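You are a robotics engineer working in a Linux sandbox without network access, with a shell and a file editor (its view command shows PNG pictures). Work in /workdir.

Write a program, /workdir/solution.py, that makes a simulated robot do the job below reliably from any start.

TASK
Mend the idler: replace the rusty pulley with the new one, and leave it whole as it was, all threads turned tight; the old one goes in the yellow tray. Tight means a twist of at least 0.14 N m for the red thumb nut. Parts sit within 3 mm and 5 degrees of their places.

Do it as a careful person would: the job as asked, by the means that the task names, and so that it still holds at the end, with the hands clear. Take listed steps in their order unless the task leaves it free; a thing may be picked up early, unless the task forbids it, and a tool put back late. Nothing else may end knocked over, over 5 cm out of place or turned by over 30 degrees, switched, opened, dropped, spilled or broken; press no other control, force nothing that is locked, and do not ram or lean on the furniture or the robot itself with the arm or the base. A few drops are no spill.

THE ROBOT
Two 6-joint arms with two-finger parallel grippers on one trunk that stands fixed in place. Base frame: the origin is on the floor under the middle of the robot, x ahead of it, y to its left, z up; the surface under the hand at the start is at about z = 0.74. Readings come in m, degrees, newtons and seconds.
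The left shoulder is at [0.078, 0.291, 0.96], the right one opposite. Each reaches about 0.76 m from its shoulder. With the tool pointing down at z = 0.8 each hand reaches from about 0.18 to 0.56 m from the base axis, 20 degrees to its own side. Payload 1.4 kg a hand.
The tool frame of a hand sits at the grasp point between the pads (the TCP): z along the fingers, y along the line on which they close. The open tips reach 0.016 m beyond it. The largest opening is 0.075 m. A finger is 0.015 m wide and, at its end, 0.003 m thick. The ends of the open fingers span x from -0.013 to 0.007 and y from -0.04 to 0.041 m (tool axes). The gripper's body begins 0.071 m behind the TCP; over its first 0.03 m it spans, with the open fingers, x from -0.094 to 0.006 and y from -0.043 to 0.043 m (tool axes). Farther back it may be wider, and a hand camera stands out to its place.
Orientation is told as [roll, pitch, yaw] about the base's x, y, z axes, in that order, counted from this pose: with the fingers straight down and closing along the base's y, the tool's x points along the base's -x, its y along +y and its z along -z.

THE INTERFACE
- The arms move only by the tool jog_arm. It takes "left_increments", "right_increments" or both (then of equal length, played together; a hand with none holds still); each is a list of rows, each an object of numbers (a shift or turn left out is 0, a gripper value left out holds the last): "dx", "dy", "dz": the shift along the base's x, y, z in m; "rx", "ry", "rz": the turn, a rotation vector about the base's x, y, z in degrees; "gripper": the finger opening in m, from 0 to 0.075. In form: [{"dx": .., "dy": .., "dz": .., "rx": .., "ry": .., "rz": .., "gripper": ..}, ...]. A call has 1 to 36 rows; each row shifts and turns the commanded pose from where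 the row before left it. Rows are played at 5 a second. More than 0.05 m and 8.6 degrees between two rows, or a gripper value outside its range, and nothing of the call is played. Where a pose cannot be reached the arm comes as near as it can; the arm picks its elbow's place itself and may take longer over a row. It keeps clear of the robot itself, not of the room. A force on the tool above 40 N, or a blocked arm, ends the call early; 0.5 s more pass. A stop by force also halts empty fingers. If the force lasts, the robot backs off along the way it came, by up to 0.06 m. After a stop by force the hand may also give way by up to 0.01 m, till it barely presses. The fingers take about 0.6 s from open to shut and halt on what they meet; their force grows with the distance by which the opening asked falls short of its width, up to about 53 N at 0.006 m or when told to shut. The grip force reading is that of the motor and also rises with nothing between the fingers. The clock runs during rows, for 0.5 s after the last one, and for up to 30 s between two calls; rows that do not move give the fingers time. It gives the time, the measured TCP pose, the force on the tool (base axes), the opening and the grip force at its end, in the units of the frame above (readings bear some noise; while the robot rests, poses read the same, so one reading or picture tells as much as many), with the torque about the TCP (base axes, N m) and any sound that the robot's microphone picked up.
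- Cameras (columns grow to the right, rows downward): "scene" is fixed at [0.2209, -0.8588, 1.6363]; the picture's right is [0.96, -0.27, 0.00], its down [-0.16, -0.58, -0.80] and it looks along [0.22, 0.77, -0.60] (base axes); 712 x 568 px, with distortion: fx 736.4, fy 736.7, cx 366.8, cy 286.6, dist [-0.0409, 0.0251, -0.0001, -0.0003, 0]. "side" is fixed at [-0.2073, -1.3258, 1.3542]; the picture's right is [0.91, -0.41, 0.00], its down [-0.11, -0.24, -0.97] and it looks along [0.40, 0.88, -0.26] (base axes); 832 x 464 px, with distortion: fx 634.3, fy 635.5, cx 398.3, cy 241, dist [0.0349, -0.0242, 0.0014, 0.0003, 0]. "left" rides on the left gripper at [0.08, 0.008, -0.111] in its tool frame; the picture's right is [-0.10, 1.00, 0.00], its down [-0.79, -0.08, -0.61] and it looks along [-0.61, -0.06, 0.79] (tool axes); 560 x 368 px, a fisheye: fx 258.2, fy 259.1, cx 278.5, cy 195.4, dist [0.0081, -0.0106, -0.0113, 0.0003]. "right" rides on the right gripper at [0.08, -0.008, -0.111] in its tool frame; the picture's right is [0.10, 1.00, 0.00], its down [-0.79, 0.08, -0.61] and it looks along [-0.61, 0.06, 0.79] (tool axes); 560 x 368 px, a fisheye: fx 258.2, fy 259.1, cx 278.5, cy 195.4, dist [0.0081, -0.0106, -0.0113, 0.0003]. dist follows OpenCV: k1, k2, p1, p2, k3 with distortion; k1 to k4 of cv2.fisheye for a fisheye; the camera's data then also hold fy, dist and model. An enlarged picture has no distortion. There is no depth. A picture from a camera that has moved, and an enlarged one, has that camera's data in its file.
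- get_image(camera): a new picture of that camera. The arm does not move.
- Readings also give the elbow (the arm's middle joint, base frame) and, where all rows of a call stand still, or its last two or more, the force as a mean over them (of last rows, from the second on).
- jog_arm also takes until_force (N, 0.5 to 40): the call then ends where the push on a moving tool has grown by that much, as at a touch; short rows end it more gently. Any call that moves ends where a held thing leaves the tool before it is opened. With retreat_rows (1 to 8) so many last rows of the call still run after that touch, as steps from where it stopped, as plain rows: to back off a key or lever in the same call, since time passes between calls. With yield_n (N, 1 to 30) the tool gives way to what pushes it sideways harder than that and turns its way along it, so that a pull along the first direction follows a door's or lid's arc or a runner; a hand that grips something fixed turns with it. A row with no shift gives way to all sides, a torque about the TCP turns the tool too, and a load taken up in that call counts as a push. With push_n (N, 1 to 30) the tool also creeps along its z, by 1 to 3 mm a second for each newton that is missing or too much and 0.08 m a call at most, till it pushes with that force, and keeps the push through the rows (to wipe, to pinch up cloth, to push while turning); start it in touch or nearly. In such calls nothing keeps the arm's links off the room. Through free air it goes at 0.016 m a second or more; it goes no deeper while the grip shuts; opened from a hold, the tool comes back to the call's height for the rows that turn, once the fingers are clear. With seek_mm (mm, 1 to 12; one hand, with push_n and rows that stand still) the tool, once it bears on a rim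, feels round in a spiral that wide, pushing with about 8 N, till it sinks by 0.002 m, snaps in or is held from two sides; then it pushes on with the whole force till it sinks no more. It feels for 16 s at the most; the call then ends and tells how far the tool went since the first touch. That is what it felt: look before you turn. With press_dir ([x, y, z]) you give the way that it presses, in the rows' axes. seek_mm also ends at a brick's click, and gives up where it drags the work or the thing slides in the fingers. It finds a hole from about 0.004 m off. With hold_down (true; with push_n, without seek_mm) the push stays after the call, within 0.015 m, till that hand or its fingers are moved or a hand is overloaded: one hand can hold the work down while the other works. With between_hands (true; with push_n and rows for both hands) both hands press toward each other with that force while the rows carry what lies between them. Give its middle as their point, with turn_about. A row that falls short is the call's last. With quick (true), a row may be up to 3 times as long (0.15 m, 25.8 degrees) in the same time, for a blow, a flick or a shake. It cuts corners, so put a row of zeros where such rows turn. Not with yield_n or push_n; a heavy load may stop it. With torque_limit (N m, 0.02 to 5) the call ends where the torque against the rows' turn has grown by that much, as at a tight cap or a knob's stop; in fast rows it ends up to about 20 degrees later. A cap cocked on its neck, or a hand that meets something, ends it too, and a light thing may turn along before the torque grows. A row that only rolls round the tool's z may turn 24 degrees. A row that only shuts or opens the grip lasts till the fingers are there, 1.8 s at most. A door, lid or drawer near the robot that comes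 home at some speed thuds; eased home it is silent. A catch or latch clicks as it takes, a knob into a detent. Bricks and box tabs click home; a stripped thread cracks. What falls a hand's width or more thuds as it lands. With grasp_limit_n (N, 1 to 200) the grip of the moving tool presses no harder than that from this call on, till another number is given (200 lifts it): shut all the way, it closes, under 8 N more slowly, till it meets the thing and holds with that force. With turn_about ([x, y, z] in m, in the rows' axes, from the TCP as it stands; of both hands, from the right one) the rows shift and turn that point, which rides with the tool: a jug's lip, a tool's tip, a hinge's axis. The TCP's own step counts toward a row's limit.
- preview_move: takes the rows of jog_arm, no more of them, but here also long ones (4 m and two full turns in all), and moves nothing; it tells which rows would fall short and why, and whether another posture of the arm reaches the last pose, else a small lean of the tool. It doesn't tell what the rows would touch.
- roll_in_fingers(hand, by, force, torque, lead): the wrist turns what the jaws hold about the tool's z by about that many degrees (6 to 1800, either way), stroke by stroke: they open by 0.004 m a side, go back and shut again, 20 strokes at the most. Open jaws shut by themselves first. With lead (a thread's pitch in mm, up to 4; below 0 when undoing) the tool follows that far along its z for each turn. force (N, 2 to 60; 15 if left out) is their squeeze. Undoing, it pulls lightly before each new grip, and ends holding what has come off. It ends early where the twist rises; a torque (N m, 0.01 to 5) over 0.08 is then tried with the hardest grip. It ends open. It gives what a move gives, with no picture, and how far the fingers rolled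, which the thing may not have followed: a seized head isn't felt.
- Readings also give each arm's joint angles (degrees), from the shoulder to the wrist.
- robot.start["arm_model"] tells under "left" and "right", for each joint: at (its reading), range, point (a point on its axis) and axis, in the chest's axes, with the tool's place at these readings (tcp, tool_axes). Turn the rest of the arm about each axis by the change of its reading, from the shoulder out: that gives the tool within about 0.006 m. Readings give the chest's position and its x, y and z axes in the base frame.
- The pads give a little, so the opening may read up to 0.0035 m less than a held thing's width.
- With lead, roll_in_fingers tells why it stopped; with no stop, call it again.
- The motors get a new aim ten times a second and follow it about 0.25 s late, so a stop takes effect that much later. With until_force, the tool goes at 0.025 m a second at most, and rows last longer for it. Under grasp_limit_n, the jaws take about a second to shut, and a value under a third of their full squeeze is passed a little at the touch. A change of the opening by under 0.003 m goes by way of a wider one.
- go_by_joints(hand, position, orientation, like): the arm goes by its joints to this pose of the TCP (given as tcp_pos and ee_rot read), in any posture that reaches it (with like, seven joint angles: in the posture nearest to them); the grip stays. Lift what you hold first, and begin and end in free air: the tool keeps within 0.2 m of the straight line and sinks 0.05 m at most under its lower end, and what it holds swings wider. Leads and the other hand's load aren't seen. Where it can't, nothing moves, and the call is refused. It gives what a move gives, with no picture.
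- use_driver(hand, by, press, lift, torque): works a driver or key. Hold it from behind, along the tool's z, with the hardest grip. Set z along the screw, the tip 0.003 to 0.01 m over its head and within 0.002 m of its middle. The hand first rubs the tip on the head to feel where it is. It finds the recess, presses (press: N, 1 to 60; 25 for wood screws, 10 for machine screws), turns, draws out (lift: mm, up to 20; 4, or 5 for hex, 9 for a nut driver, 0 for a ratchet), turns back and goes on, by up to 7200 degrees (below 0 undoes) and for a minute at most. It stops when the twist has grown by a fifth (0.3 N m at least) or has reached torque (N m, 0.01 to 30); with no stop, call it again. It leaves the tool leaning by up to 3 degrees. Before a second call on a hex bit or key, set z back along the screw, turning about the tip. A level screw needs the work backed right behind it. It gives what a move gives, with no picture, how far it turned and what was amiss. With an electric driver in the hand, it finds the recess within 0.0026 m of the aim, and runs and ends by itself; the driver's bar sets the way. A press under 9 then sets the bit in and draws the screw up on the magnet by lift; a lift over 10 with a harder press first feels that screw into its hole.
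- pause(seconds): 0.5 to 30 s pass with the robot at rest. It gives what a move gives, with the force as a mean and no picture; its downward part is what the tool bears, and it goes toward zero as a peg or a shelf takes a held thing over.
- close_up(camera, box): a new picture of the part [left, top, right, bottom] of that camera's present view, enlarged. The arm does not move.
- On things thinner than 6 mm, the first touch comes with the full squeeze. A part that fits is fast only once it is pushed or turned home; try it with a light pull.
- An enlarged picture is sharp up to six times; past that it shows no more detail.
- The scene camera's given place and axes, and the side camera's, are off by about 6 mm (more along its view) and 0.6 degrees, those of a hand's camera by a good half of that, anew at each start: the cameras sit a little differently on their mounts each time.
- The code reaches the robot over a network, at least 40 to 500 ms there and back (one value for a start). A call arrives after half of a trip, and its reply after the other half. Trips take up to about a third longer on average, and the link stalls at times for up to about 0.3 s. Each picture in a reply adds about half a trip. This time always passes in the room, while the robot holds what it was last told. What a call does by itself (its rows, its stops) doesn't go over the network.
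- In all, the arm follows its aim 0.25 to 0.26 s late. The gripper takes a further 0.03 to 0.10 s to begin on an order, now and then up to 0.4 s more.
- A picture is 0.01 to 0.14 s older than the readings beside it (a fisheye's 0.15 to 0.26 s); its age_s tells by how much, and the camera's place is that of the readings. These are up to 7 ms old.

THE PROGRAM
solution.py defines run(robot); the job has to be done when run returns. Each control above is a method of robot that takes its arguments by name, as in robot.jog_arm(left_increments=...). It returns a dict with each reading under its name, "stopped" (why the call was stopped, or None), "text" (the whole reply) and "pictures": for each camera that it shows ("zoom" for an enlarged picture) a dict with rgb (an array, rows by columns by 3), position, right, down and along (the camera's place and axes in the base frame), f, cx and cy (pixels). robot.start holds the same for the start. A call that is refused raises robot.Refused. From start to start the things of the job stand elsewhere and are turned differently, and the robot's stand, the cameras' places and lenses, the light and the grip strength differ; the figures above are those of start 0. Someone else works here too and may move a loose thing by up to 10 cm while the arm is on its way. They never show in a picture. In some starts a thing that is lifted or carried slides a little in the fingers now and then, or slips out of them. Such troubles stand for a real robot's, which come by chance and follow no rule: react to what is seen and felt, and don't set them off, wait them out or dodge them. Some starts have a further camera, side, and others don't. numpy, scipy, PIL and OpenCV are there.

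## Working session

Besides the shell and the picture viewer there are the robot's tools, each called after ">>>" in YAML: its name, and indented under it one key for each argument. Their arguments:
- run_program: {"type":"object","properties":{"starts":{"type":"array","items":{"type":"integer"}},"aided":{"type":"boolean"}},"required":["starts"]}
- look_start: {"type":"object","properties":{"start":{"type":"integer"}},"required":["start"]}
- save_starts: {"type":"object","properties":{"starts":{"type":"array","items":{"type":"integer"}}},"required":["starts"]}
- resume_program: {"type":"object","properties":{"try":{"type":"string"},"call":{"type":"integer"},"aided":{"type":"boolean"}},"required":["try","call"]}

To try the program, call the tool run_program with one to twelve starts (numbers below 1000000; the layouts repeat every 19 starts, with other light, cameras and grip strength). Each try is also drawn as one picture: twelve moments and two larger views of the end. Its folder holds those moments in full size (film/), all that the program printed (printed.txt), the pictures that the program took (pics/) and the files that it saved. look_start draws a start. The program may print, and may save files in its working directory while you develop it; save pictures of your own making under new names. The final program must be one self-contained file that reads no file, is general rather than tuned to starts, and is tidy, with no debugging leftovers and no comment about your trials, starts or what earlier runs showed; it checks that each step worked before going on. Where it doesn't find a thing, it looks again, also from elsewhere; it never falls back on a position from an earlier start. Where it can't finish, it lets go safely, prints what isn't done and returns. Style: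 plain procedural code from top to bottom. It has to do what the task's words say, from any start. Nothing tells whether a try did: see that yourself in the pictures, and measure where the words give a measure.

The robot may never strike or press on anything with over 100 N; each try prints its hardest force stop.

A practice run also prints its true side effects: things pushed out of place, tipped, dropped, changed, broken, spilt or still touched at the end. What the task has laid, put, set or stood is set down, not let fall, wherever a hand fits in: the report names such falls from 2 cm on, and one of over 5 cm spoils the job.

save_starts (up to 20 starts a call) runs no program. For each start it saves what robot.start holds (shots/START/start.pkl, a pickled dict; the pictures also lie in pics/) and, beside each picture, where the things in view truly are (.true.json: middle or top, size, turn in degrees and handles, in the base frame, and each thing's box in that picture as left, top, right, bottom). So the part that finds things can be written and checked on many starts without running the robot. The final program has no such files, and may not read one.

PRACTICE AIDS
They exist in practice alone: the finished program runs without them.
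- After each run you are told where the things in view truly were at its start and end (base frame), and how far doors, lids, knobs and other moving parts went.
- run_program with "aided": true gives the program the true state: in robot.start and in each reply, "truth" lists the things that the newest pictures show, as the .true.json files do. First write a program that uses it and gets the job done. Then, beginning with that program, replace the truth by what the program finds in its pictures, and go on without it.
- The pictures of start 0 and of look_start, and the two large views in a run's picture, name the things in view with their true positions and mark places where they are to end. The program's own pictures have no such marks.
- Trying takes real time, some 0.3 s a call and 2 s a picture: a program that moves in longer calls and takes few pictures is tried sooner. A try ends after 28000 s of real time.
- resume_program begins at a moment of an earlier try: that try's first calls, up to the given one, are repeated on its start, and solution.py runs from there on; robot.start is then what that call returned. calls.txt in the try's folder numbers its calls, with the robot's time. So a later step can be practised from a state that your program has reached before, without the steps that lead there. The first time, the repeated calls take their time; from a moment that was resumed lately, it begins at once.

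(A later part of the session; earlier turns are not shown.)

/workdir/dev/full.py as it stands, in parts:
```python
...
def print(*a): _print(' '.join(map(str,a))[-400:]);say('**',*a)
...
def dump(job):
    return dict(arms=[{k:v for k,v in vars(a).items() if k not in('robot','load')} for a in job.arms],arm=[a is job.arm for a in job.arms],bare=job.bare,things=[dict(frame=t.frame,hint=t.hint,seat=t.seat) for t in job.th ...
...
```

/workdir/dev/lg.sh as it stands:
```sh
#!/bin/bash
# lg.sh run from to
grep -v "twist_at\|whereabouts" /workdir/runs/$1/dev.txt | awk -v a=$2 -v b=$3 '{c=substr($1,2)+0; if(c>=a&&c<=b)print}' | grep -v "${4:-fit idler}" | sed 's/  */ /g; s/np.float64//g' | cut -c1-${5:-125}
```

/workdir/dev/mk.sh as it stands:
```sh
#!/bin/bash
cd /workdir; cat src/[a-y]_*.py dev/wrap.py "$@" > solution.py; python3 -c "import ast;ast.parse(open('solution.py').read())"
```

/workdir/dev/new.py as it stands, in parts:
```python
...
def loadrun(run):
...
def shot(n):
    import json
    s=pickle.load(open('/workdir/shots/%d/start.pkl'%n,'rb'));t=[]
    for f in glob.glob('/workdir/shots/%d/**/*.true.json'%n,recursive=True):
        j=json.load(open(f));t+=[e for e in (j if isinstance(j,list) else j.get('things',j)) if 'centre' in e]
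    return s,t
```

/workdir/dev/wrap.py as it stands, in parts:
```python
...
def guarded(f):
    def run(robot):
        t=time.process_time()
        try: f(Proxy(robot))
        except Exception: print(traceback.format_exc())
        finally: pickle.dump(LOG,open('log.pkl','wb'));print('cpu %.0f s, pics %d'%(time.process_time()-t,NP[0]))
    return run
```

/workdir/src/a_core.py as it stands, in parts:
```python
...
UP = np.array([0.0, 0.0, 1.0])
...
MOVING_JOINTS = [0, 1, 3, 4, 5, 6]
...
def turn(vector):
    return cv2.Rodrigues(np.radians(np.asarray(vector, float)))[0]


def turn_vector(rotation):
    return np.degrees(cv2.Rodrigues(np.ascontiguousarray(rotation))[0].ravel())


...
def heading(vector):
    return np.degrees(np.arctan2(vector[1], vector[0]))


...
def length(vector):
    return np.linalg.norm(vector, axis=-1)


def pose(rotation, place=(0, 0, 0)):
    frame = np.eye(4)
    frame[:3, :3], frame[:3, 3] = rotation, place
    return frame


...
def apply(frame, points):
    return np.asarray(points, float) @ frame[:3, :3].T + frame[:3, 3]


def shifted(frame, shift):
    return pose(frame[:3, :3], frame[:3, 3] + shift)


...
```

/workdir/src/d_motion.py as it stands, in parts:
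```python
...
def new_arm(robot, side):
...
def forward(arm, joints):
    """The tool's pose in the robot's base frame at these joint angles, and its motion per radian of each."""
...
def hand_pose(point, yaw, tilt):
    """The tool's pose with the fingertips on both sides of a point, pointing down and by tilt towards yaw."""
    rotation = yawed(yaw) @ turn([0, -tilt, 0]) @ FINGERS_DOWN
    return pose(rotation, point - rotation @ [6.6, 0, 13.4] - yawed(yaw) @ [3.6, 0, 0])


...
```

```bash
cd /workdir; dev/lg.sh 016_start54 170 196 "zzz" 200; cat > dev/calls.py <<'EOF'
import sys
exec(open('/workdir/dev/new.py').read())
run,a,b=sys.argv[1],int(sys.argv[2]),int(sys.argv[3])
L,P=loadrun('/workdir/runs/'+run)
for e in L:
    if 'call' in e and 'r' in e and a<=e['call']<=b and e['kind']=='jog_arm':
        r=e['r'];side='left' if 'left_increments' in e['kw'] else 'right';rows=e['kw'][side+'_increments']
        d=np.array([[x.get(k,0) for k in ('dx','dy','dz','rx','ry','rz')] for x in rows]).sum(0)*[1000,1000,1000,1,1,1]
        print(e['call'],side[0],len(rows),d.round(0),'->',(np.array(r[side+'_tcp_pos'])*1000).round(1),r[side+'_ee_rot'],'F',r[side+'_ft_force'],'w%.1f'%(1000*r[side+'_grip_width']),'J',np.delete(r[side+'_joint angles'],2).round(0),(r['stopped'] or '')[:20])
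        if len(sys.argv)>4: print('     ',[l for l in r['text'].split('\n') if not l.startswith(('left_','right_','time_s','chest','truth'))])
EOF
python3 dev/calls.py 016_start54 175 196
```

```text
c177 t392 slide (-17, 2.5) {} came -11.4 z 4.6 F [-2.2 3.1 7.3] w 26.4
c180 t395 fit rusty pulley p41 q0.95 off [ 0.4 -1.3 2.2] [-0.2 0.3 -0. ]
c180 t395 see_part rusty pulley = <[-40.7 106.8 6.2] y-12 l0.4>
c180 t395 ===== put the new pulley on
c180 t395 plan new pulley idler = left <[ 5.8 0. 19.1] y180 l149.0> idler
c180 t395 > pick_up left new pulley
c182 t400 fit new pulley p42 q0.95 off [-2.2 -4. 2.5] [-0.4 0.1 0. ]
c182 t400 see_part new pulley = <[ -75.9 -100.5 2.5] y-0 l0.4>
c186 t407 > put_on left
c187 t410 ** [call 187 t410] STOP stopped in row 3 (left hand): the force on the tool passed its limit at 40 N (the readings are from after the stop); the commanded pose is now the measured one
c187 t410 ** put the new pulley on: the arm stopped: stopped in row 3 (left hand): the force on the tool passed its limit at 40 N (the readings are from after the stop); the commanded pose is now the 
c187 t410 > set_down left table
c187 t410 table_spot left new pulley = <[135. 60. 0.] y0 l0.0>
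c188 t412 ** [call 188 t412] STOP stopped in row 4 (left hand): the force on the tool passed its limit at 40 N (the readings are from after the stop); the commanded pose is now the measured one
c188 t412 ** put the new pulley on: the arm stopped: stopped in row 4 (left hand): the force on the tool passed its limit at 40 N (the readings are from after the stop); the commanded pose is now the 
c188 t412 > set_down left table
c188 t412 table_spot left new pulley = <[135. 60. 0.] y0 l0.0>
c189 t413 ** [call 189 t413] STOP stopped in row 3 (left hand): the force on the tool passed its limit at 40 N (the readings are from after the stop); the commanded pose is now the measured one
c189 t413 ** put the new pulley on: the arm stopped: stopped in row 3 (left hand): the force on the tool passed its limit at 40 N (the readings are from after the stop); the commanded pose is now the 
c189 t413 > set_down left table
c189 t413 table_spot left new pulley = <[135. 60. 0.] y0 l0.0>
c190 t415 ** [call 190 t415] STOP stopped in row 3 (left hand): the force on the tool passed its limit at 40 N (the readings are from after the stop); the commanded pose is now the measured one
c190 t415 ** put the new pulley on: the arm stopped: stopped in row 3 (left hand): the force on the tool passed its limit at 40 N (the readings are from after the stop); the commanded pose is now the 
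c190 t415 > set_down left table
c190 t415 table_spot left new pulley = <[135. 60. 0.] y0 l0.0>
c191 t416 ** [call 191 t416] STOP stopped in row 4 (left hand): the force on the tool passed its limit at 40 N (the readings are from after the stop); the commanded pose is now the measured one
c191 t416 ** put the new pulley on: the arm stopped: stopped in row 4 (left hand): the force on the tool passed its limit at 40 N (the readings are from after the stop); the commanded pose is now the 
c191 t416 > set_down left table
c191 t416 table_spot left new pulley = <[135. 60. 0.] y0 l0.0>
c193 t419 table_spot left new pulley = <[168. 39. 0.] y0 l0.0>
c195 t422 table_spot left new pulley = <[168. 39. 0.] y0 l0.0>
c196 t422 fit new pulley p45 q0.41 off [ -0.8 -1.3 -10.7] [4.3 2.8 0. ]
c196 t422 fit new pulley p45 q0.65 off [ 1.6 -2.2 10.7] [62.2 8.1 1. ]
c196 t422 ** put the new pulley on: the hand does not fit there
c196 t422 > set_down left table
c196 t422 ** put the new pulley on: no free spot is seen on the table
c196 t422 > set_down left table
c196 t422 ** put the new pulley on: no free spot is seen on the table
c196 t422 ** Stopped: the step failed again and again. Not done: put the new pulley on, put the bridge on, screw the first nut tight, screw the second nut tight, see that the rusty pulley is in the tr
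c196 t422 > set_down left table
c196 t422 ** clearing away: no free spot is seen on the table
c196 t422 > set_down left table
c196 t422 ** clearing away: no free spot is seen on the table
c196 t422 > set_down left table
c196 t422 ** clearing away: no free spot is seen on the table
c196 t422 ** cpu 23 s, pics 45
175 l 2 [ 0. -0. -2.  0.  0.  0.] -> [363.6  -3.7 772.4] [-0.3, -26.9, -40.9] F [-1.3, 1.5, 9.1] w26.4 J [ 45.  35. 110.   7.  92.   4.] 
176 l 2 [ 0. -0. -2.  0.  0.  0.] -> [363.9  -3.5 771.7] [-0.3, -27.0, -40.8] F [-3.1, 3.6, 15.0] w26.4 J [ 45.  35. 110.   7.  92.   4.] 
177 l 2 [-0.  0.  3.  0.  0.  0.] -> [364.1  -3.9 772.4] [-0.3, -27.0, -40.8] F [-2.2, 3.1, 7.3] w26.4 J [ 45.  35. 110.   7.  92.   4.] 
178 l 2 [0 0 0 0 0 0] -> [363.7  -2.9 771.7] [-0.3, -27.0, -40.8] F [-0.8, 0.6, 1.6] w46.1 J [ 45.  35. 111.   7.  92.   4.] 
179 l 5 [-0.  0. 40.  0.  0.  0.] -> [364.   -2.1 808.3] [-0.3, -26.9, -40.8] F [-0.6, 0.1, -2.0] w46.1 J [ 45.  30. 109.  14.  92.   4.] 
181 l 17 [202. -35.  -1.  -5.  -7.  48.] -> [564.6 -36.3 806.5] [-3.5, -34.2, 9.1] F [-2.4, 1.7, -2.0] w46.1 J [ 37.  72.  32.  47. 111.  40.] 
183 l 4 [  7.  -2. -31.   0.  -0.   0.] -> [575.7 -41.2 781.9] [-4.7, -35.2, 10.0] F [-8.1, 6.0, 3.1] w46.1 J [ 37.  78.  27.  46. 111.  40.] 
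184 l 4 [ -3.   1. -11.   0.   1.  -0.] -> [571.7 -38.9 769.3] [-3.6, -34.4, 9.1] F [7.1, -5.7, 2.1] w46.1 J [ 37.  78.  29.  44. 111.  39.] 
185 l 2 [0 0 0 0 0 0] -> [572.5 -39.9 769.3] [-4.0, -34.2, 9.4] F [5.2, -4.4, 2.2] w26.6 J [ 37.  79.  28.  45. 111.  40.] 
186 l 4 [-0.  0. 25.  0.  0.  0.] -> [570.4 -38.  791.4] [-3.7, -33.9, 9.2] F [4.7, -3.1, -0.8] w26.6 J [ 37.  77.  26.  49. 111.  39.] 
187 l 11 [-101.  111.   90.    2.   -1.  -24.] -> [534.  -12.  765.8] [6.3, -26.6, 4.2] F [-0.6, 1.5, -4.5] w26.8 J [ 37.  79.  26.  59. 112.  40.] stopped in row 3 (le
188 l 13 [-119.  192.  113.   -7.   -8.  -24.] -> [513.   4. 813.] [9.9, -22.9, 2.7] F [-5.0, 3.2, -1.2] w26.8 J [ 37.  74.  24.  70. 112.  40.] stopped in row 4 (le
189 l 13 [-98. 176.  66. -10. -11. -24.] -> [515.5  15.8 783.6] [13.5, -22.9, 2.2] F [-8.1, 5.4, -1.5] w26.8 J [ 37.  78.  24.  68. 115.  40.] stopped in row 3 (le
190 l 11 [-101.  164.   95.  -14.  -11.  -25.] -> [518.6  16.1 795.5] [13.9, -24.3, 2.4] F [1.7, -1.2, -3.9] w26.8 J [ 37.  77.  24.  69. 116.  40.] stopped in row 3 (le
191 l 11 [-104.  164.   83.  -14.   -9.  -26.] -> [511.5  19.9 849.3] [13.1, -24.6, 2.1] F [3.4, -2.4, -2.1] w26.8 J [ 37.  70.  25.  74. 116.  39.] stopped in row 4 (le
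192 l 9 [-97. 160.  30. -13.  -9. -25.] -> [412.5 179.8 881.4] [-0.2, -34.4, -16.1] F [6.5, -1.3, -0.6] w26.8 J [ 19.   6. 125.  14.  92.   3.] 
194 l 5 [22. 35. -0.  1. -0.  0.] -> [437.5 213.7 883.6] [-0.1, -35.1, -16.3] F [-2.2, 0.6, 0.5] w26.8 J [ 12.   9. 122.  14.  88.  -3.] 
```

View /workdir/runs/016_start54/film.png

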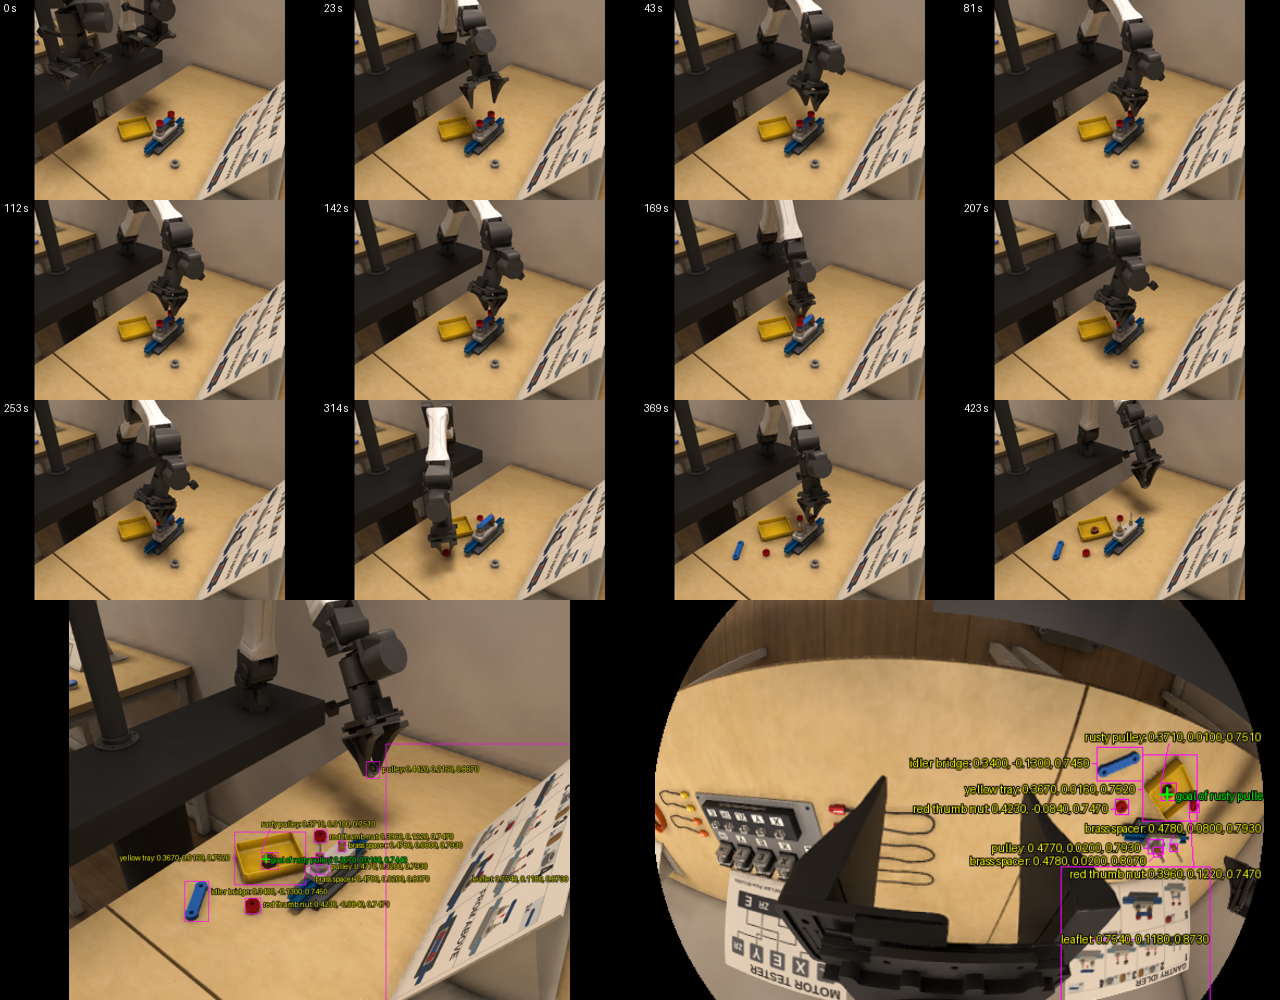

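```bash
cd /workdir; cat > /tmp/q.py <<'EOF'
exec(open('/workdir/dev/new.py').read())
L,P=loadrun('/workdir/runs/016_start54')
for e in L:
    if e.get('call') in (187,188,191) and 'r' in e:
        for x in e['kw']['left_increments']: print((np.array([x.get(k,0) for k in ('dx','dy','dz','rx','ry','rz')])*[1000,1000,1000,1,1,1]).round(1))
        print(e['r']['text'][:900])
last=None
for e in L:
    if 'r' in e and 178<=e['call']<=196 and 'truth' in e['r']:
        t=[(x['name'],np.round(x['centre'],4).tolist(),x.get('yaw')) for x in e['r']['truth'] if x['name'] in('pulley','brass spacer')]
        if t!=last: print(e['call'],t)
        last=t
EOF
python3 /tmp/q.py; cat runs/016_start54/printed.txt | tail -5; ls runs/016_start54 | grep -v png
```

```text
[-18.3  13.6  -5.2   3.7   5.   -0. ]
[ 4.7 -3.5 39.5 -1.9 -2.6 -0. ]
[ 4.7 -3.5 39.5 -1.9 -2.6 -0. ]
[-0.5  0.4 31.  -1.  -1.6 -0.4]
[-11.5  15.4 -13.9   1.6   1.6  -4.2]
[-19.9  21.8   0.1   0.4  -0.1  -4.7]
[-20.   22.   -0.    0.4  -0.1  -4.7]
[-20.1  22.2  -0.1   0.4  -0.1  -4.7]
[-20.1  22.3  -0.1   0.5  -0.1  -4.8]
[ 0.  -0.  -0.4  0.   0.   0. ]
[0 0 0 0 0 0]
time_s: 409.5
left_tcp_pos: [0.534, -0.012, 0.7658]
left_ee_rot: [6.3, -26.6, 4.2]
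left_ft_force: [-0.6, 1.5, -4.5]
left_wrist_torque: [0.01, 0.12, -0.03]
left_grip_width: 0.0268
left_gripper_force: 50.0
left_joint angles: [37.1, 79.3, 0.0, 25.6, 58.8, 112.1, 39.5]
left_elbow: [0.2861, 0.1311, 1.0104]
right_tcp_pos: [0.2502, -0.3998, 0.9999]
right_ee_rot: [-0.2, 0.0, 0.1]
right_ft_force: [0.2, 0.0, 0.3]
right_wrist_torque: [-0.01, 0.02, -0.04]
right_grip_width: 0.0753
right_gripper_force: 0.1
right_joint angles: [-23.0, -3.8, 0.0, 103.8, 79.9, 90.1, -23.1]
right_elbow: [0.0628, -0.3, 1.2235]
left joints allow a turn about the tool's z of: [0.0, -80.0]
chest position: [0.0001, 0.0, 0.96]
chest axes: [[1.0, 0.0, 0.0], [0.0, 1.0, 0.0], [0.0, 0.0, 1.0]]
stops so far: 1, the hardest at 40 N
stopped in row 3 (left hand): the force on the tool passed its limit at 40 N (the readings are from aft
[-0.5  0.4 29.3  0.   0.   0. ]
[-6.2  4.7 41.   0.   0.1  0. ]
[-0.5  0.4 26.7 -0.8 -1.1 -0.3]
[-0.8  0.6 27.6 -0.9 -1.3 -0.4]
[-9.9 21.5 -6.7  0.6  1.2 -2.7]
[-16.7  26.8   0.6  -1.   -1.1  -3.4]
[-16.9  27.1   0.5  -1.   -1.1  -3.4]
[-17.   27.3   0.5  -1.   -1.1  -3.4]
[-17.   27.5   0.4  -0.9  -1.1  -3.4]
[-17.   27.8   0.3  -0.9  -1.1  -3.4]
[-17.1  28.1   0.2  -0.8  -1.1  -3.5]
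[ 0.1 -0.  -7.5  0.   0.   0. ]
[0 0 0 0 0 0]
time_s: 411.5
left_tcp_pos: [0.513, 0.004, 0.813]
left_ee_rot: [9.9, -22.9, 2.7]
left_ft_force: [-5.0, 3.2, -1.2]
left_wrist_torque: [-0.04, 0.04, 0.03]
left_grip_width: 0.0268
left_gripper_force: 49.9
left_joint angles: [37.1, 74.5, 0.0, 24.1, 69.9, 112.1, 39.5]
left_elbow: [0.2793, 0.1349, 1.0305]
right_tcp_pos: [0.2503, -0.3998, 0.9999]
right_ee_rot: [-0.2, 0.0, 0.1]
right_ft_force: [0.4, -0.6, 0.8]
right_wrist_torque: [0.01, 0.01, 0.01]
right_grip_width: 0.0753
right_gripper_force: 0.1
right_joint angles: [-23.0, -3.8, 0.0, 103.8, 79.9, 90.1, -23.1]
right_elbow: [0.0628, -0.3, 1.2235]
left joints allow a turn about the tool's z of: [0.0, -80.0]
chest position: [0.0001, 0.0, 0.96]
chest axes: [[1.0, 0.0, 0.0], [0.0, 1.0, 0.0], [0.0, 0.0, 1.0]]
stops so far: 2, the hardest at 40 N
stopped in row 4 (left hand): the force on the tool passed its limit at 40 N (the readings are from after 
[-2.4  1.8 30.9 -0.1 -0.1 -0. ]
[ 1.2 -0.9 26.5 -0.9 -1.4 -0.6]
[-1.7  1.3 30.2 -1.  -1.2 -0.1]
[-14.9  24.9  -0.8  -0.4   1.1  -3.6]
[-17.1  26.7   1.1  -2.4  -1.5  -4.3]
[-17.2  27.1   1.   -2.3  -1.5  -4.3]
[-17.3  27.4   0.8  -2.3  -1.5  -4.3]
[-17.4  27.7   0.7  -2.2  -1.5  -4.3]
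[-17.5  28.1   0.5  -2.1  -1.5  -4.3]
[ 0.1 -0.  -7.5  0.   0.   0. ]
[0 0 0 0 0 0]
time_s: 416.3
left_tcp_pos: [0.5115, 0.0199, 0.8493]
left_ee_rot: [13.1, -24.6, 2.1]
left_ft_force: [3.4, -2.4, -2.1]
left_wrist_torque: [-0.05, 0.02, -0.02]
left_grip_width: 0.0268
left_gripper_force: 49.9
left_joint angles: [36.9, 70.2, 0.0, 24.9, 73.9, 115.6, 39.4]
left_elbow: [0.2744, 0.1397, 1.0519]
right_tcp_pos: [0.2502, -0.3998, 0.9999]
right_ee_rot: [-0.2, 0.0, 0.1]
right_ft_force: [-0.4, 0.4, -0.6]
right_wrist_torque: [-0.01, -0.05, 0.0]
right_grip_width: 0.0753
right_gripper_force: 0.0
right_joint angles: [-23.0, -3.8, 0.0, 103.8, 79.9, 90.1, -23.1]
right_elbow: [0.0628, -0.3, 1.2235]
left joints allow a turn about the tool's z of: [0.0, -80.0]
chest position: [-0.0, 0.0, 0.96]
chest axes: [[1.0, 0.0, 0.0001], [0.0, 1.0, 0.0], [-0.0001, 0.0, 1.0]]
stops so far: 5, the hardest at 40 N
stopped in row 4 (left hand): the force on the tool passed its limit at 40 N (the readings are
178 [('pulley', [0.572, -0.024, 0.747], 84.0), ('brass spacer', [0.478, 0.08, 0.793], -90.0), ('pulley', [0.478, 0.02, 0.793], -90.0), ('brass spacer', [0.478, 0.02, 0.807], -90.0)]
185 [('pulley', [0.571, -0.022, 0.747], 84.0), ('brass spacer', [0.478, 0.08, 0.793], -90.0), ('pulley', [0.478, 0.02, 0.793], -90.0), ('brass spacer', [0.478, 0.02, 0.807], -90.0)]
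186 [('pulley', [0.567, -0.019, 0.768], 84.0), ('brass spacer', [0.478, 0.08, 0.793], -90.0), ('pulley', [0.478, 0.02, 0.793], -90.0), ('brass spacer', [0.478, 0.02, 0.807], -90.0)]
187 [('pulley', [0.53, 0.007, 0.753], 83.0), ('brass spacer', [0.478, 0.08, 0.793], -90.0), ('pulley', [0.478, 0.02, 0.793], -90.0), ('brass spacer', [0.478, 0.02, 0.807], -90.0)]
188 [('pulley', [0.507, 0.025, 0.795], 82.0), ('brass spacer', [0.478, 0.08, 0.793], -90.0), ('pulley', [0.477, 0.02, 0.793], -85.0), ('brass spacer', [0.478, 0.02, 0.807], -86.0)]
189 [('pulley', [0.511, 0.038, 0.77], 88.0), ('brass spacer', [0.478, 0.08, 0.793], -90.0), ('pulley', [0.477, 0.02, 0.793], -85.0), ('brass spacer', [0.478, 0.02, 0.807], -86.0)]
190 [('pulley', [0.514, 0.04, 0.781], 89.0), ('brass spacer', [0.478, 0.08, 0.793], -90.0), ('pulley', [0.477, 0.02, 0.793], -85.0), ('brass spacer', [0.478, 0.02, 0.807], -86.0)]
191 [('pulley', [0.512, 0.038, 0.839], 88.0), ('brass spacer', [0.478, 0.08, 0.793], -90.0), ('pulley', [0.477, 0.02, 0.793], -85.0), ('brass spacer', [0.478, 0.02, 0.807], -86.0)]
192 [('pulley', [0.461, 0.171, 0.911], 63.0), ('brass spacer', [0.478, 0.08, 0.793], -90.0), ('pulley', [0.477, 0.02, 0.793], -85.0), ('brass spacer', [0.478, 0.02, 0.807], -86.0)]
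193 [('pulley', [0.454, 0.173, 0.901], 63.0), ('brass spacer', [0.478, 0.08, 0.793], -90.0), ('pulley', [0.477, 0.02, 0.793], -85.0), ('brass spacer', [0.478, 0.02, 0.807], -86.0)]
194 [('pulley', [0.442, 0.216, 0.867], 64.0), ('brass spacer', [0.478, 0.08, 0.793], -90.0), ('pulley', [0.477, 0.02, 0.793], -85.0), ('brass spacer', [0.478, 0.02, 0.807], -86.0)]
Stopped: the step failed again and again. Not done: put the new pulley on, put the bridge on, screw the first nut tight, screw the second nut tight, see that the rusty pulley is in the tray.
clearing away: no free spot is seen on the table
clearing away: no free spot is seen on the table
clearing away: no free spot is seen on the table
cpu 23 s, pics 45
calls.txt
dev.txt
film
log.pkl
pics
printed.txt
solution.py
state00.pkl
state01.pkl
state02.pkl
state03.pkl
state04.pkl
state05.pkl
state06.pkl
state07.pkl
state08.pkl
```

```bash
cd /workdir; cat > /tmp/q.py <<'EOF'
exec(open('/workdir/dev/new.py').read())
s,t=shot(16)
m=s['arm_model']['left']
for k in m: print(k,np.round(m[k],3).tolist())
class R: start=s
arm=new_arm(R,'left')
for j3 in (0,5,10,15,18,20,25,30,35,40,50,60,90):
    j=np.array([0,60,j3,40,90,0.]);f,M=forward(arm,j)
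    # wrist pivot
    model,frame=arm.model,arm.chest;pv=[]
    for angle,joint in zip(j,MOVING_JOINTS):
        axis,pivot=np.divide(model['axis'][joint],length(model['axis'][joint])),np.multiply(model['point'][joint],1000)
        pv.append(apply(frame,pivot));rot=turn(axis*(angle-model['at'][joint]));frame=frame@pose(rot,pivot-rot@pivot)
    pv=np.array(pv);d=pv[3]-pv[1];ax=M[3:,1];d-=ax*(ax@d)
    print(j3,length(d).round(1),np.linalg.svd(M*np.array([1,1,1,100,100,100])[:,None])[1].round(0))
EOF
python3 /tmp/q.py
```

```text
at [25.52, 6.21, 0.0, 94.05, 79.39, 90.07, 25.4]
range [[-148.0, 173.0], [-88.0, 118.0], [0.0, 0.0], [2.0, 175.0], [-88.0, 88.0], [2.0, 178.0], [-118.0, 118.0]]
point [[0.06, 0.3, -0.041], [0.078, 0.291, 0.0], [0.078, 0.291, 0.0], [0.104, 0.279, 0.262], [0.331, 0.171, 0.278], [0.367, 0.153, 0.204], [0.332, 0.17, 0.168]]
axis [[0.0, 0.0, -1.0], [0.431, 0.902, 0.0], [0.0, 0.0, 0.0], [0.431, 0.902, 0.0], [0.431, 0.902, 0.0], [0.902, -0.431, 0.006], [-0.006, 0.002, 1.0]]Traceback (most recent call last):
  File "/tmp/q.py", line 4, in <module>
    for k in m: print(k,np.round(m[k],3).tolist())
                        ~~~~~~~~^^^^^^^^
    return _wrapfunc(a, 'round', decimals=decimals, out=out)
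    return _wrapit(obj, method, *args, **kwds)
    result = getattr(arr, method)(*args, **kwds)
numpy._core._exceptions._UFuncOutputCastingError: Cannot cast ufunc 'multiply' output from dtype('float64') to dtype('bool') with casting rule 'same_kind'
```

```bash
cd /workdir; sed -i '/^for k in m/d' /tmp/q.py; python3 /tmp/q.py; cat > /tmp/q2.py <<'EOF'
exec(open('/workdir/dev/new.py').read())
for run in sorted(glob.glob('/workdir/runs/01[56]_*')):
    L,P=loadrun(run);J=[];F=[]
    for e in L:
        if e['kind']=='jog_arm':
            r=e['r'];side='left' if 'left_increments' in e['kw'] else 'right'
            J.append(np.delete(r[side+'_joint angles'],2));F.append(length(np.array(r[side+'_ft_force'])))
    J=np.array(J);print(run[-11:],J.min(0).round(0),J.max(0).round(0),np.percentile(J[:,2],[5,25,50]).round(0))
EOF
python3 /tmp/q2.py
```

```text
0 512.4 [835. 692. 166. 101.  72.  11.]
5 514.6 [830. 698. 173. 102.  73.   7.]
10 515.9 [823. 701. 181. 102.  74.   3.]
15 516.1 [815. 701. 189. 103.  75.   1.]
18 515.8 [810. 699. 193. 103.  75.   3.]
20 515.4 [806. 697. 197. 104.  75.   5.]
25 513.7 [797. 691. 205. 104.  76.   8.]
30 511.0 [786. 681. 212. 105.  77.  11.]
35 507.3 [774. 669. 220. 106.  77.  14.]
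40 502.7 [762. 654. 227. 107.  78.  17.]
50 490.6 [734. 616. 241. 110.  79.  22.]
60 474.8 [705. 568. 252. 113.  81.  27.]
90 406.2 [613. 389. 262. 126.  84.  40.]
/015_start0 [-23.  -4.  50.   2.  70. -78.] [ 55.  54. 126.  80. 113.  66.] [56. 68. 74.]
016_start40 [-27.  -4.  19.  -4.  66. -71.] [ 52.  75. 127.  80. 110.  73.] [57. 69. 76.]
016_start46 [-23.  -4.  40.  -2.  68. -72.] [ 37.  58. 134.  80. 111.  72.] [48. 58. 65.]
016_start49 [-24.  -4.  14.   6.  67. -75.] [ 49.  75. 120.  80. 110.  68.] [54. 66. 72.]
016_start51 [-23.  -5.  28.  -4.  69. -71.] [ 51.  73. 118.  80. 112.  73.] [38. 55. 64.]
016_start52 [-23. -25.  95.  -1.  67. -76.] [ 28.  40. 157.  88. 110.  57.] [101. 112. 120.]
016_start53 [-24.  -4.  17.   7.  69. -71.] [ 52.  74. 121.  82. 112.  73.] [48. 61. 67.]
016_start54 [-23.  -4.  24.   1.  69. -70.] [ 59.  79. 125.  80. 116.  53.] [28. 69. 75.]
016_start55 [-24.  -4.  31.   2.  66. -72.] [ 48.  64. 128.  82. 108.  72.] [66. 74. 80.]
```

```bash
cd /workdir; grep -n '\*\*' runs/016_start52/dev.txt | cut -c1-150 | head -40; dev/lg.sh 016_start52 130 200 "fit " 130
```

```text
103:c141 t376 ** take the bridge off: it slipped out of the fingers
137:c173 t432 **   [call 173 t432] STOP stopped in row 36 (left hand): the force on the tool passed its limit at 46 N (the readings are from after the
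138:c173 t432 ** put the new pulley on: the arm stopped: stopped in row 36 (left hand): the force on the tool passed its limit at 46 N (the readings a
200:c244 t542 ** screw the first nut tight: something is in the way of the fingers
210:c249 t550 ** screw the first nut tight: something is in the way of the fingers
220:c254 t558 ** screw the first nut tight: something is in the way of the fingers
230:c259 t566 ** screw the first nut tight: something is in the way of the fingers
240:c264 t574 ** screw the first nut tight: something is in the way of the fingers
250:c269 t582 ** screw the first nut tight: something is in the way of the fingers
260:c274 t590 ** screw the first nut tight: something is in the way of the fingers
270:c279 t599 ** screw the first nut tight: something is in the way of the fingers
271:c279 t599 ** Stopped: the step failed again and again. Not done: screw the first nut tight, screw the second nut tight, see that the rusty pulley 
272:c280 t602 ** cpu 33 s, pics 76
c136 t367 slide ((20.5), 6) {'give': 4.5} came 19.1 z 96.0 F [ 0.7 0.5 -2.4] w 17.0
c137 t369 > set_down left table
c137 t369 table_spot left bridge = <[ 0. 144. 0.] y0 l0.0>
c139 t371 table_spot left bridge = <[ 0. 144. 0.] y0 l0.0>
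c141 t376 ** take the bridge off: it slipped out of the fingers
c142 t377 > locate bridge
c144 t380 likely_places bridge = <[ 0. 147. 0.] y18 l0.0>
c145 t380 see_part bridge = <[ 0.2 146.3 -1. ] y18 l1.2>
c145 t380 ===== put the rusty pulley in the tray
c145 t380 plan rusty pulley tray = left <[ 4.9 0. 18.9] y180 l158.0> tray
c145 t380 > pick_up left rusty pulley
c148 t385 see_part rusty pulley = <[30. 0.5 60. ] y-0 l0.1>
c158 t403 slide ((34.5), 6) {'give': 4.5} came 35.2 z 97.2 F [ 0.8 -0.3 -1. ] w 26.7
c159 t405 > set_down left tray
c161 t407 likely_places yellow tray = <[198. 33. 0.] y0 l0.0>
c166 t415 slide (-17, 2.5) {} came -0.0 z 36.0 F [ 0.3 -0.9 -1.5] w 26.7
c169 t419 see_part rusty pulley = <[190.6 31.9 4.5] y23 l0.4>
c169 t419 ===== put the new pulley on
c169 t419 plan new pulley idler = left <[ 4.9 0. 18.9] y180 l158.0> idler
c169 t419 > pick_up left new pulley
c171 t421 see_part new pulley = <[-20.5 -76.6 -3.2] y-0 l0.3>
c173 t432 ** [call 173 t432] STOP stopped in row 36 (left hand): the force on the tool passed its limit at 46 N (the readings are 
c173 t432 ** put the new pulley on: the arm stopped: stopped in row 36 (left hand): the force on the tool passed its limit at 46 N
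c173 t432 plan new pulley idler = left <[ 4.9 0. 18.9] y180 l158.0> idler
c173 t432 > pick_up left new pulley
c175 t436 see_part new pulley = <[-20.1 -73.3 0.8] y-0 l0.7>
c179 t444 > put_on left
c181 t447 > line_up left <[ 30.5 0.4 117.2] y48 l158.1>
c195 t466 slide (-8, 4) {} came -8.9 z 89.2 F [0.7 0.1 1.2] w 26.3
```

View /workdir/runs/016_start52/film.png

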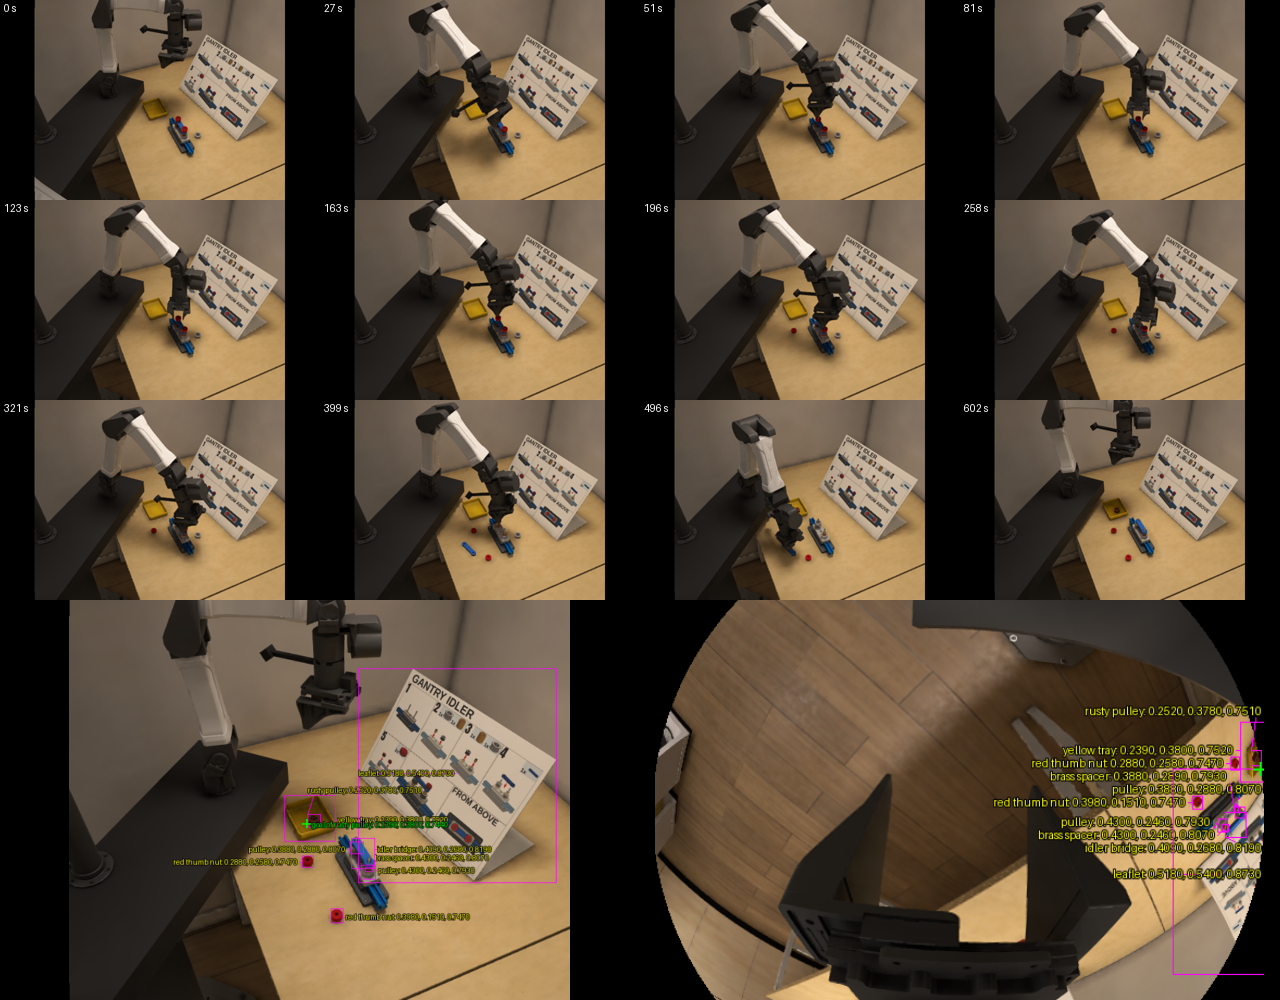

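```bash
cd /workdir; python3 dev/calls.py 016_start52 137 142 v | cut -c1-400; python3 dev/calls.py 016_start52 159 173 v | cut -c1-420 | grep -v "\['stops so far: .*N'\]\|   \[\]"; python3 dev/calls.py 016_start52 238 245 v | cut -c1-500
```

```text
137 l 4 [ 0. -0. 25.  0.  0.  0.] -> [407.9 269.7 877.6] [-2.7, -21.0, -46.5] F [0.7, -0.5, -1.8] w17.0 J [  2.  15. 110.  41.  74. -43.] 
      ["left joints allow a turn about the tool's z of: [70.0, -170.0]"]
138 l 7 [-102.  -99.  -13.    2.    1.   12.] -> [304.5 170.5 867.5] [-1.9, -19.1, -35.1] F [-0.5, -0.5, 1.9] w17.0 J [ 26.  -1. 132.  30.  85.  -8.] 
      ["left joints allow a turn about the tool's z of: [110.0, -130.0]"]
141 l 8 [  -1.    1. -101.   -0.    1.   -0.] -> [303.6 170.1 766. ] [-2.4, -18.5, -34.9] F [0.1, -0.4, 1.2] w0.0 J [ 26.  17. 141.   4.  85.  -8.] 
      ["left joints allow a turn about the tool's z of: [110.0, -130.0]"]
142 l 2 [0 0 0 0 0 0] -> [303.7 169.6 766. ] [-2.4, -18.4, -35.0] F [-0.1, -0.6, 0.5] w42.5 J [ 26.  17. 141.   4.  85.  -8.] 
      ["left joints allow a turn about the tool's z of: [110.0, -130.0]"]
159 l 4 [ 0. -0. 25.  0.  0.  0.] -> [385.  289.8 877.8] [-0.7, -18.8, 1.1] F [0.9, -0.2, -1.6] w26.7 J [  2.   8. 119.  34.  90.   2.] 
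      ["left joints allow a turn about the tool's z of: [120.0, -120.0]"]
160 l 7 [-141.   89.   -6.    0.   -0.   24.] -> [252.2 374.6 875.3] [-0.7, -19.2, 23.9] F [3.2, 0.5, 0.7] w26.7 J [-22. -19. 144.  35.  90.   2.] 
      ["left hand out of reach, approached as far as the arm can: row 5 (row 5: the arm would meet the robot's body; short by 0.008 m and 1.0 degrees)", "left joints allow a turn about the tool's z of: [130.0, -130.0]"]
163 l 8 [  -1.   -1. -102.   -0.   -0.    0.] -> [249.8 372.6 789.9] [-1.1, -19.0, 23.7] F [-0.5, -0.8, 1.6] w26.7 J [-22.  -4. 157.   8.  90.   2.] 
      ["left hand out of reach, approached as far as the arm can: row 7 (row 7: the arm would meet the robot's body; short by 0.014 m and 0.0 degrees)", "left joints allow a turn about the tool's z of: [130.0, -80.0]"]
164 l 2 [-0. -0. -2.  0.  0.  0.] -> [249.7 372.6 789.9] [-1.1, -18.9, 23.7] F [0.3, 0.6, 2.1] w26.7 J [-22.  -4. 157.   8.  90.   2.] 
      ["left joints allow a turn about the tool's z of: [130.0, -80.0]"]
165 l 2 [-0. -0. -2.  0.  0.  0.] -> [249.7 372.6 789.9] [-1.1, -18.9, 23.7] F [-0.6, 0.4, 1.3] w26.7 J [-22.  -4. 157.   8.  90.   2.] 
      ["left joints allow a turn about the tool's z of: [130.0, -80.0]"]
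166 l 2 [0. 0. 5. 0. 0. 0.] -> [250.2 373.2 793.4] [-1.1, -19.0, 23.8] F [0.3, -0.9, -1.5] w26.7 J [-22.  -4. 157.   9.  90.   2.] 
      ["left joints allow a turn about the tool's z of: [130.0, -80.0]"]
167 l 2 [0 0 0 0 0 0] -> [250.4 372.7 793.9] [-1.1, -19.0, 23.8] F [-1.6, -0.5, 0.6] w45.7 J [-22.  -5. 156.   9.  90.   2.] 
      ["left joints allow a turn about the tool's z of: [120.0, -80.0]"]
168 l 5 [ 0.  0. 40.  0.  0.  0.] -> [249.6 372.1 833.8] [-1.2, -19.1, 24.0] F [0.3, -1.5, -0.8] w45.7 J [-22. -14. 152.  23.  90.   2.] 
      ["left joints allow a turn about the tool's z of: [130.0, -90.0]"]
170 l 15 [222. -66. -35.  -1.  -1. -47.] -> [250.5 372.3 858.8] [-1.2, -19.0, 24.0] F [0.6, -0.3, -1.3] w45.7 J [-22. -18. 148.  31.  90.   2.] 
      ["left hand out of reach, approached as far as the arm can: row 2 (row 2: the arm would meet the robot's body; short by 0.017 m and 0.0 degrees)", "left joints allow a turn about the tool's z of: [130.0, -130.0]"]
172 l 4 [ -3.   2. -31.  -0.  -0.   0.] -> [245.5 374.  828.4] [-1.0, -18.9, 23.9] F [2.2, -0.4, 0.5] w45.7 J [-22. -14. 153.  22.  90.   1.] 
      ["left joints allow a turn about the tool's z of: [120.0, -80.0]"]
173 l 36 [160. -47. -53.  -1.  -1. -34.] -> [372.1 340.2 786.5] [0.1, -13.7, -8.9] F [-2.0, 0.8, 3.8] w45.9 J [ -7.  22. 126.  19.  86. -16.] stopped in row 36 (l
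      ["left joints allow a turn about the tool's z of: [100.0, -140.0]", 'stops so far: 1, the hardest at 46 N', 'stopped in row 36 (left hand): the force on the tool passed its limit at 46 N (the readings are from after the stop); the commanded pose is now the measured one']
240 l 12 [-125.   -9.  -73.    1.   -2.   36.] -> [283.2 258.2 796.5] [-1.0, -19.3, -11.1] F [0.0, -1.0, 1.1] w41.7 J [ 10.  -0. 152.   9.  89.  -1.] 
      ["left joints allow a turn about the tool's z of: [120.0, -130.0]", 'stops so far: 1, the hardest at 46 N']
242 l 4 [ -1.   1. -31.  -0.  -0.  -0.] -> [282.8 258.3 788. ] [-1.0, -19.3, -11.1] F [1.1, -0.2, 2.5] w41.7 J [ 10.   2. 152.   6.  89.  -1.] 
      ["left hand out of reach, approached as far as the arm can: row 2 (row 2: the arm would meet the robot's body; short by 0.01 m and 0.0 degrees)", "left joints allow a turn about the tool's z of: [120.0, -130.0]", 'stops so far: 1, the hardest at 46 N']
243 l 8 [ -1.   2. -30.  -0.   0.   0.] -> [282.9 259.1 786.1] [-0.9, -19.3, -11.2] F [1.4, 0.3, 5.7] w41.7 J [ 10.   2. 153.   6.  89.  -1.] 
      ["left hand out of reach, approached as far as the arm can: row 1 (row 1: the arm would meet the robot's body; short by 0.003 m and 0.0 degrees)", "left joints allow a turn about the tool's z of: [120.0, 0.0]", 'stops so far: 1, the hardest at 46 N']
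244 l 4 [ 0. -0. 30.  0.  0.  0.] -> [283.4 259.  816.1] [-0.9, -19.4, -11.2] F [1.1, -0.7, -1.4] w41.7 J [ 10.  -5. 149.  16.  89.  -1.] 
      ["left joints allow a turn about the tool's z of: [120.0, -130.0]", 'stops so far: 1, the hardest at 46 N']
245 l 5 [ 0. -0. 10.  0.  0.  0.] -> [284.1 259.4 826.7] [-0.9, -19.4, -11.1] F [0.2, -0.7, -2.1] w41.7 J [ 10.  -6. 148.  19.  89.  -2.] 
      ["left joints allow a turn about the tool's z of: [120.0, -130.0]", 'stops so far: 1, the hardest at 46 N']
```

```bash
cd /workdir
cat > dev/x20.py <<'EOF'
import re
def run(robot):
    arm=new_arm(robot,'left');res=[];first=True
    def row(a,b): return dict(zip(('dx','dy','dz','rx','ry','rz'),np.r_[(b-a)[:3,3]/1000,turn_vector(b[:3,:3]@a[:3,:3].T)].tolist()))
    for z in (745,790,860,940):
      for tilt in (5,22,40):
        for y in (0,100,200,300,400,500):
          for yaw in (-60,-30,0,30,60):
            if (z,tilt) not in ((745,22),(860,22)) and yaw not in (0,): continue
            o=heading(np.array([250,y])-arm.shoulder[:2])
            P=[hand_pose(np.array([x,y,z]),o+yaw,tilt) for x in np.arange(400,100,-10)]
            P=[arm.command,shifted(P[0],UP*(900-z))]+P
            r=robot.preview_move(left_increments=[row(a,b) for a,b in zip(P,P[1:])])
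            if first: print({k:v for k,v in r.items() if k!='pictures'});first=False
            m=re.findall(r'row (\d+): ([^;]*);',r['text'])
            res.append((z,tilt,y,yaw,P,r['text']))
    pickle.dump(res,open('res.pkl','wb'))
run=guarded(run)
EOF
dev/mk.sh dev/x20.py
```

```text
(no output)
```

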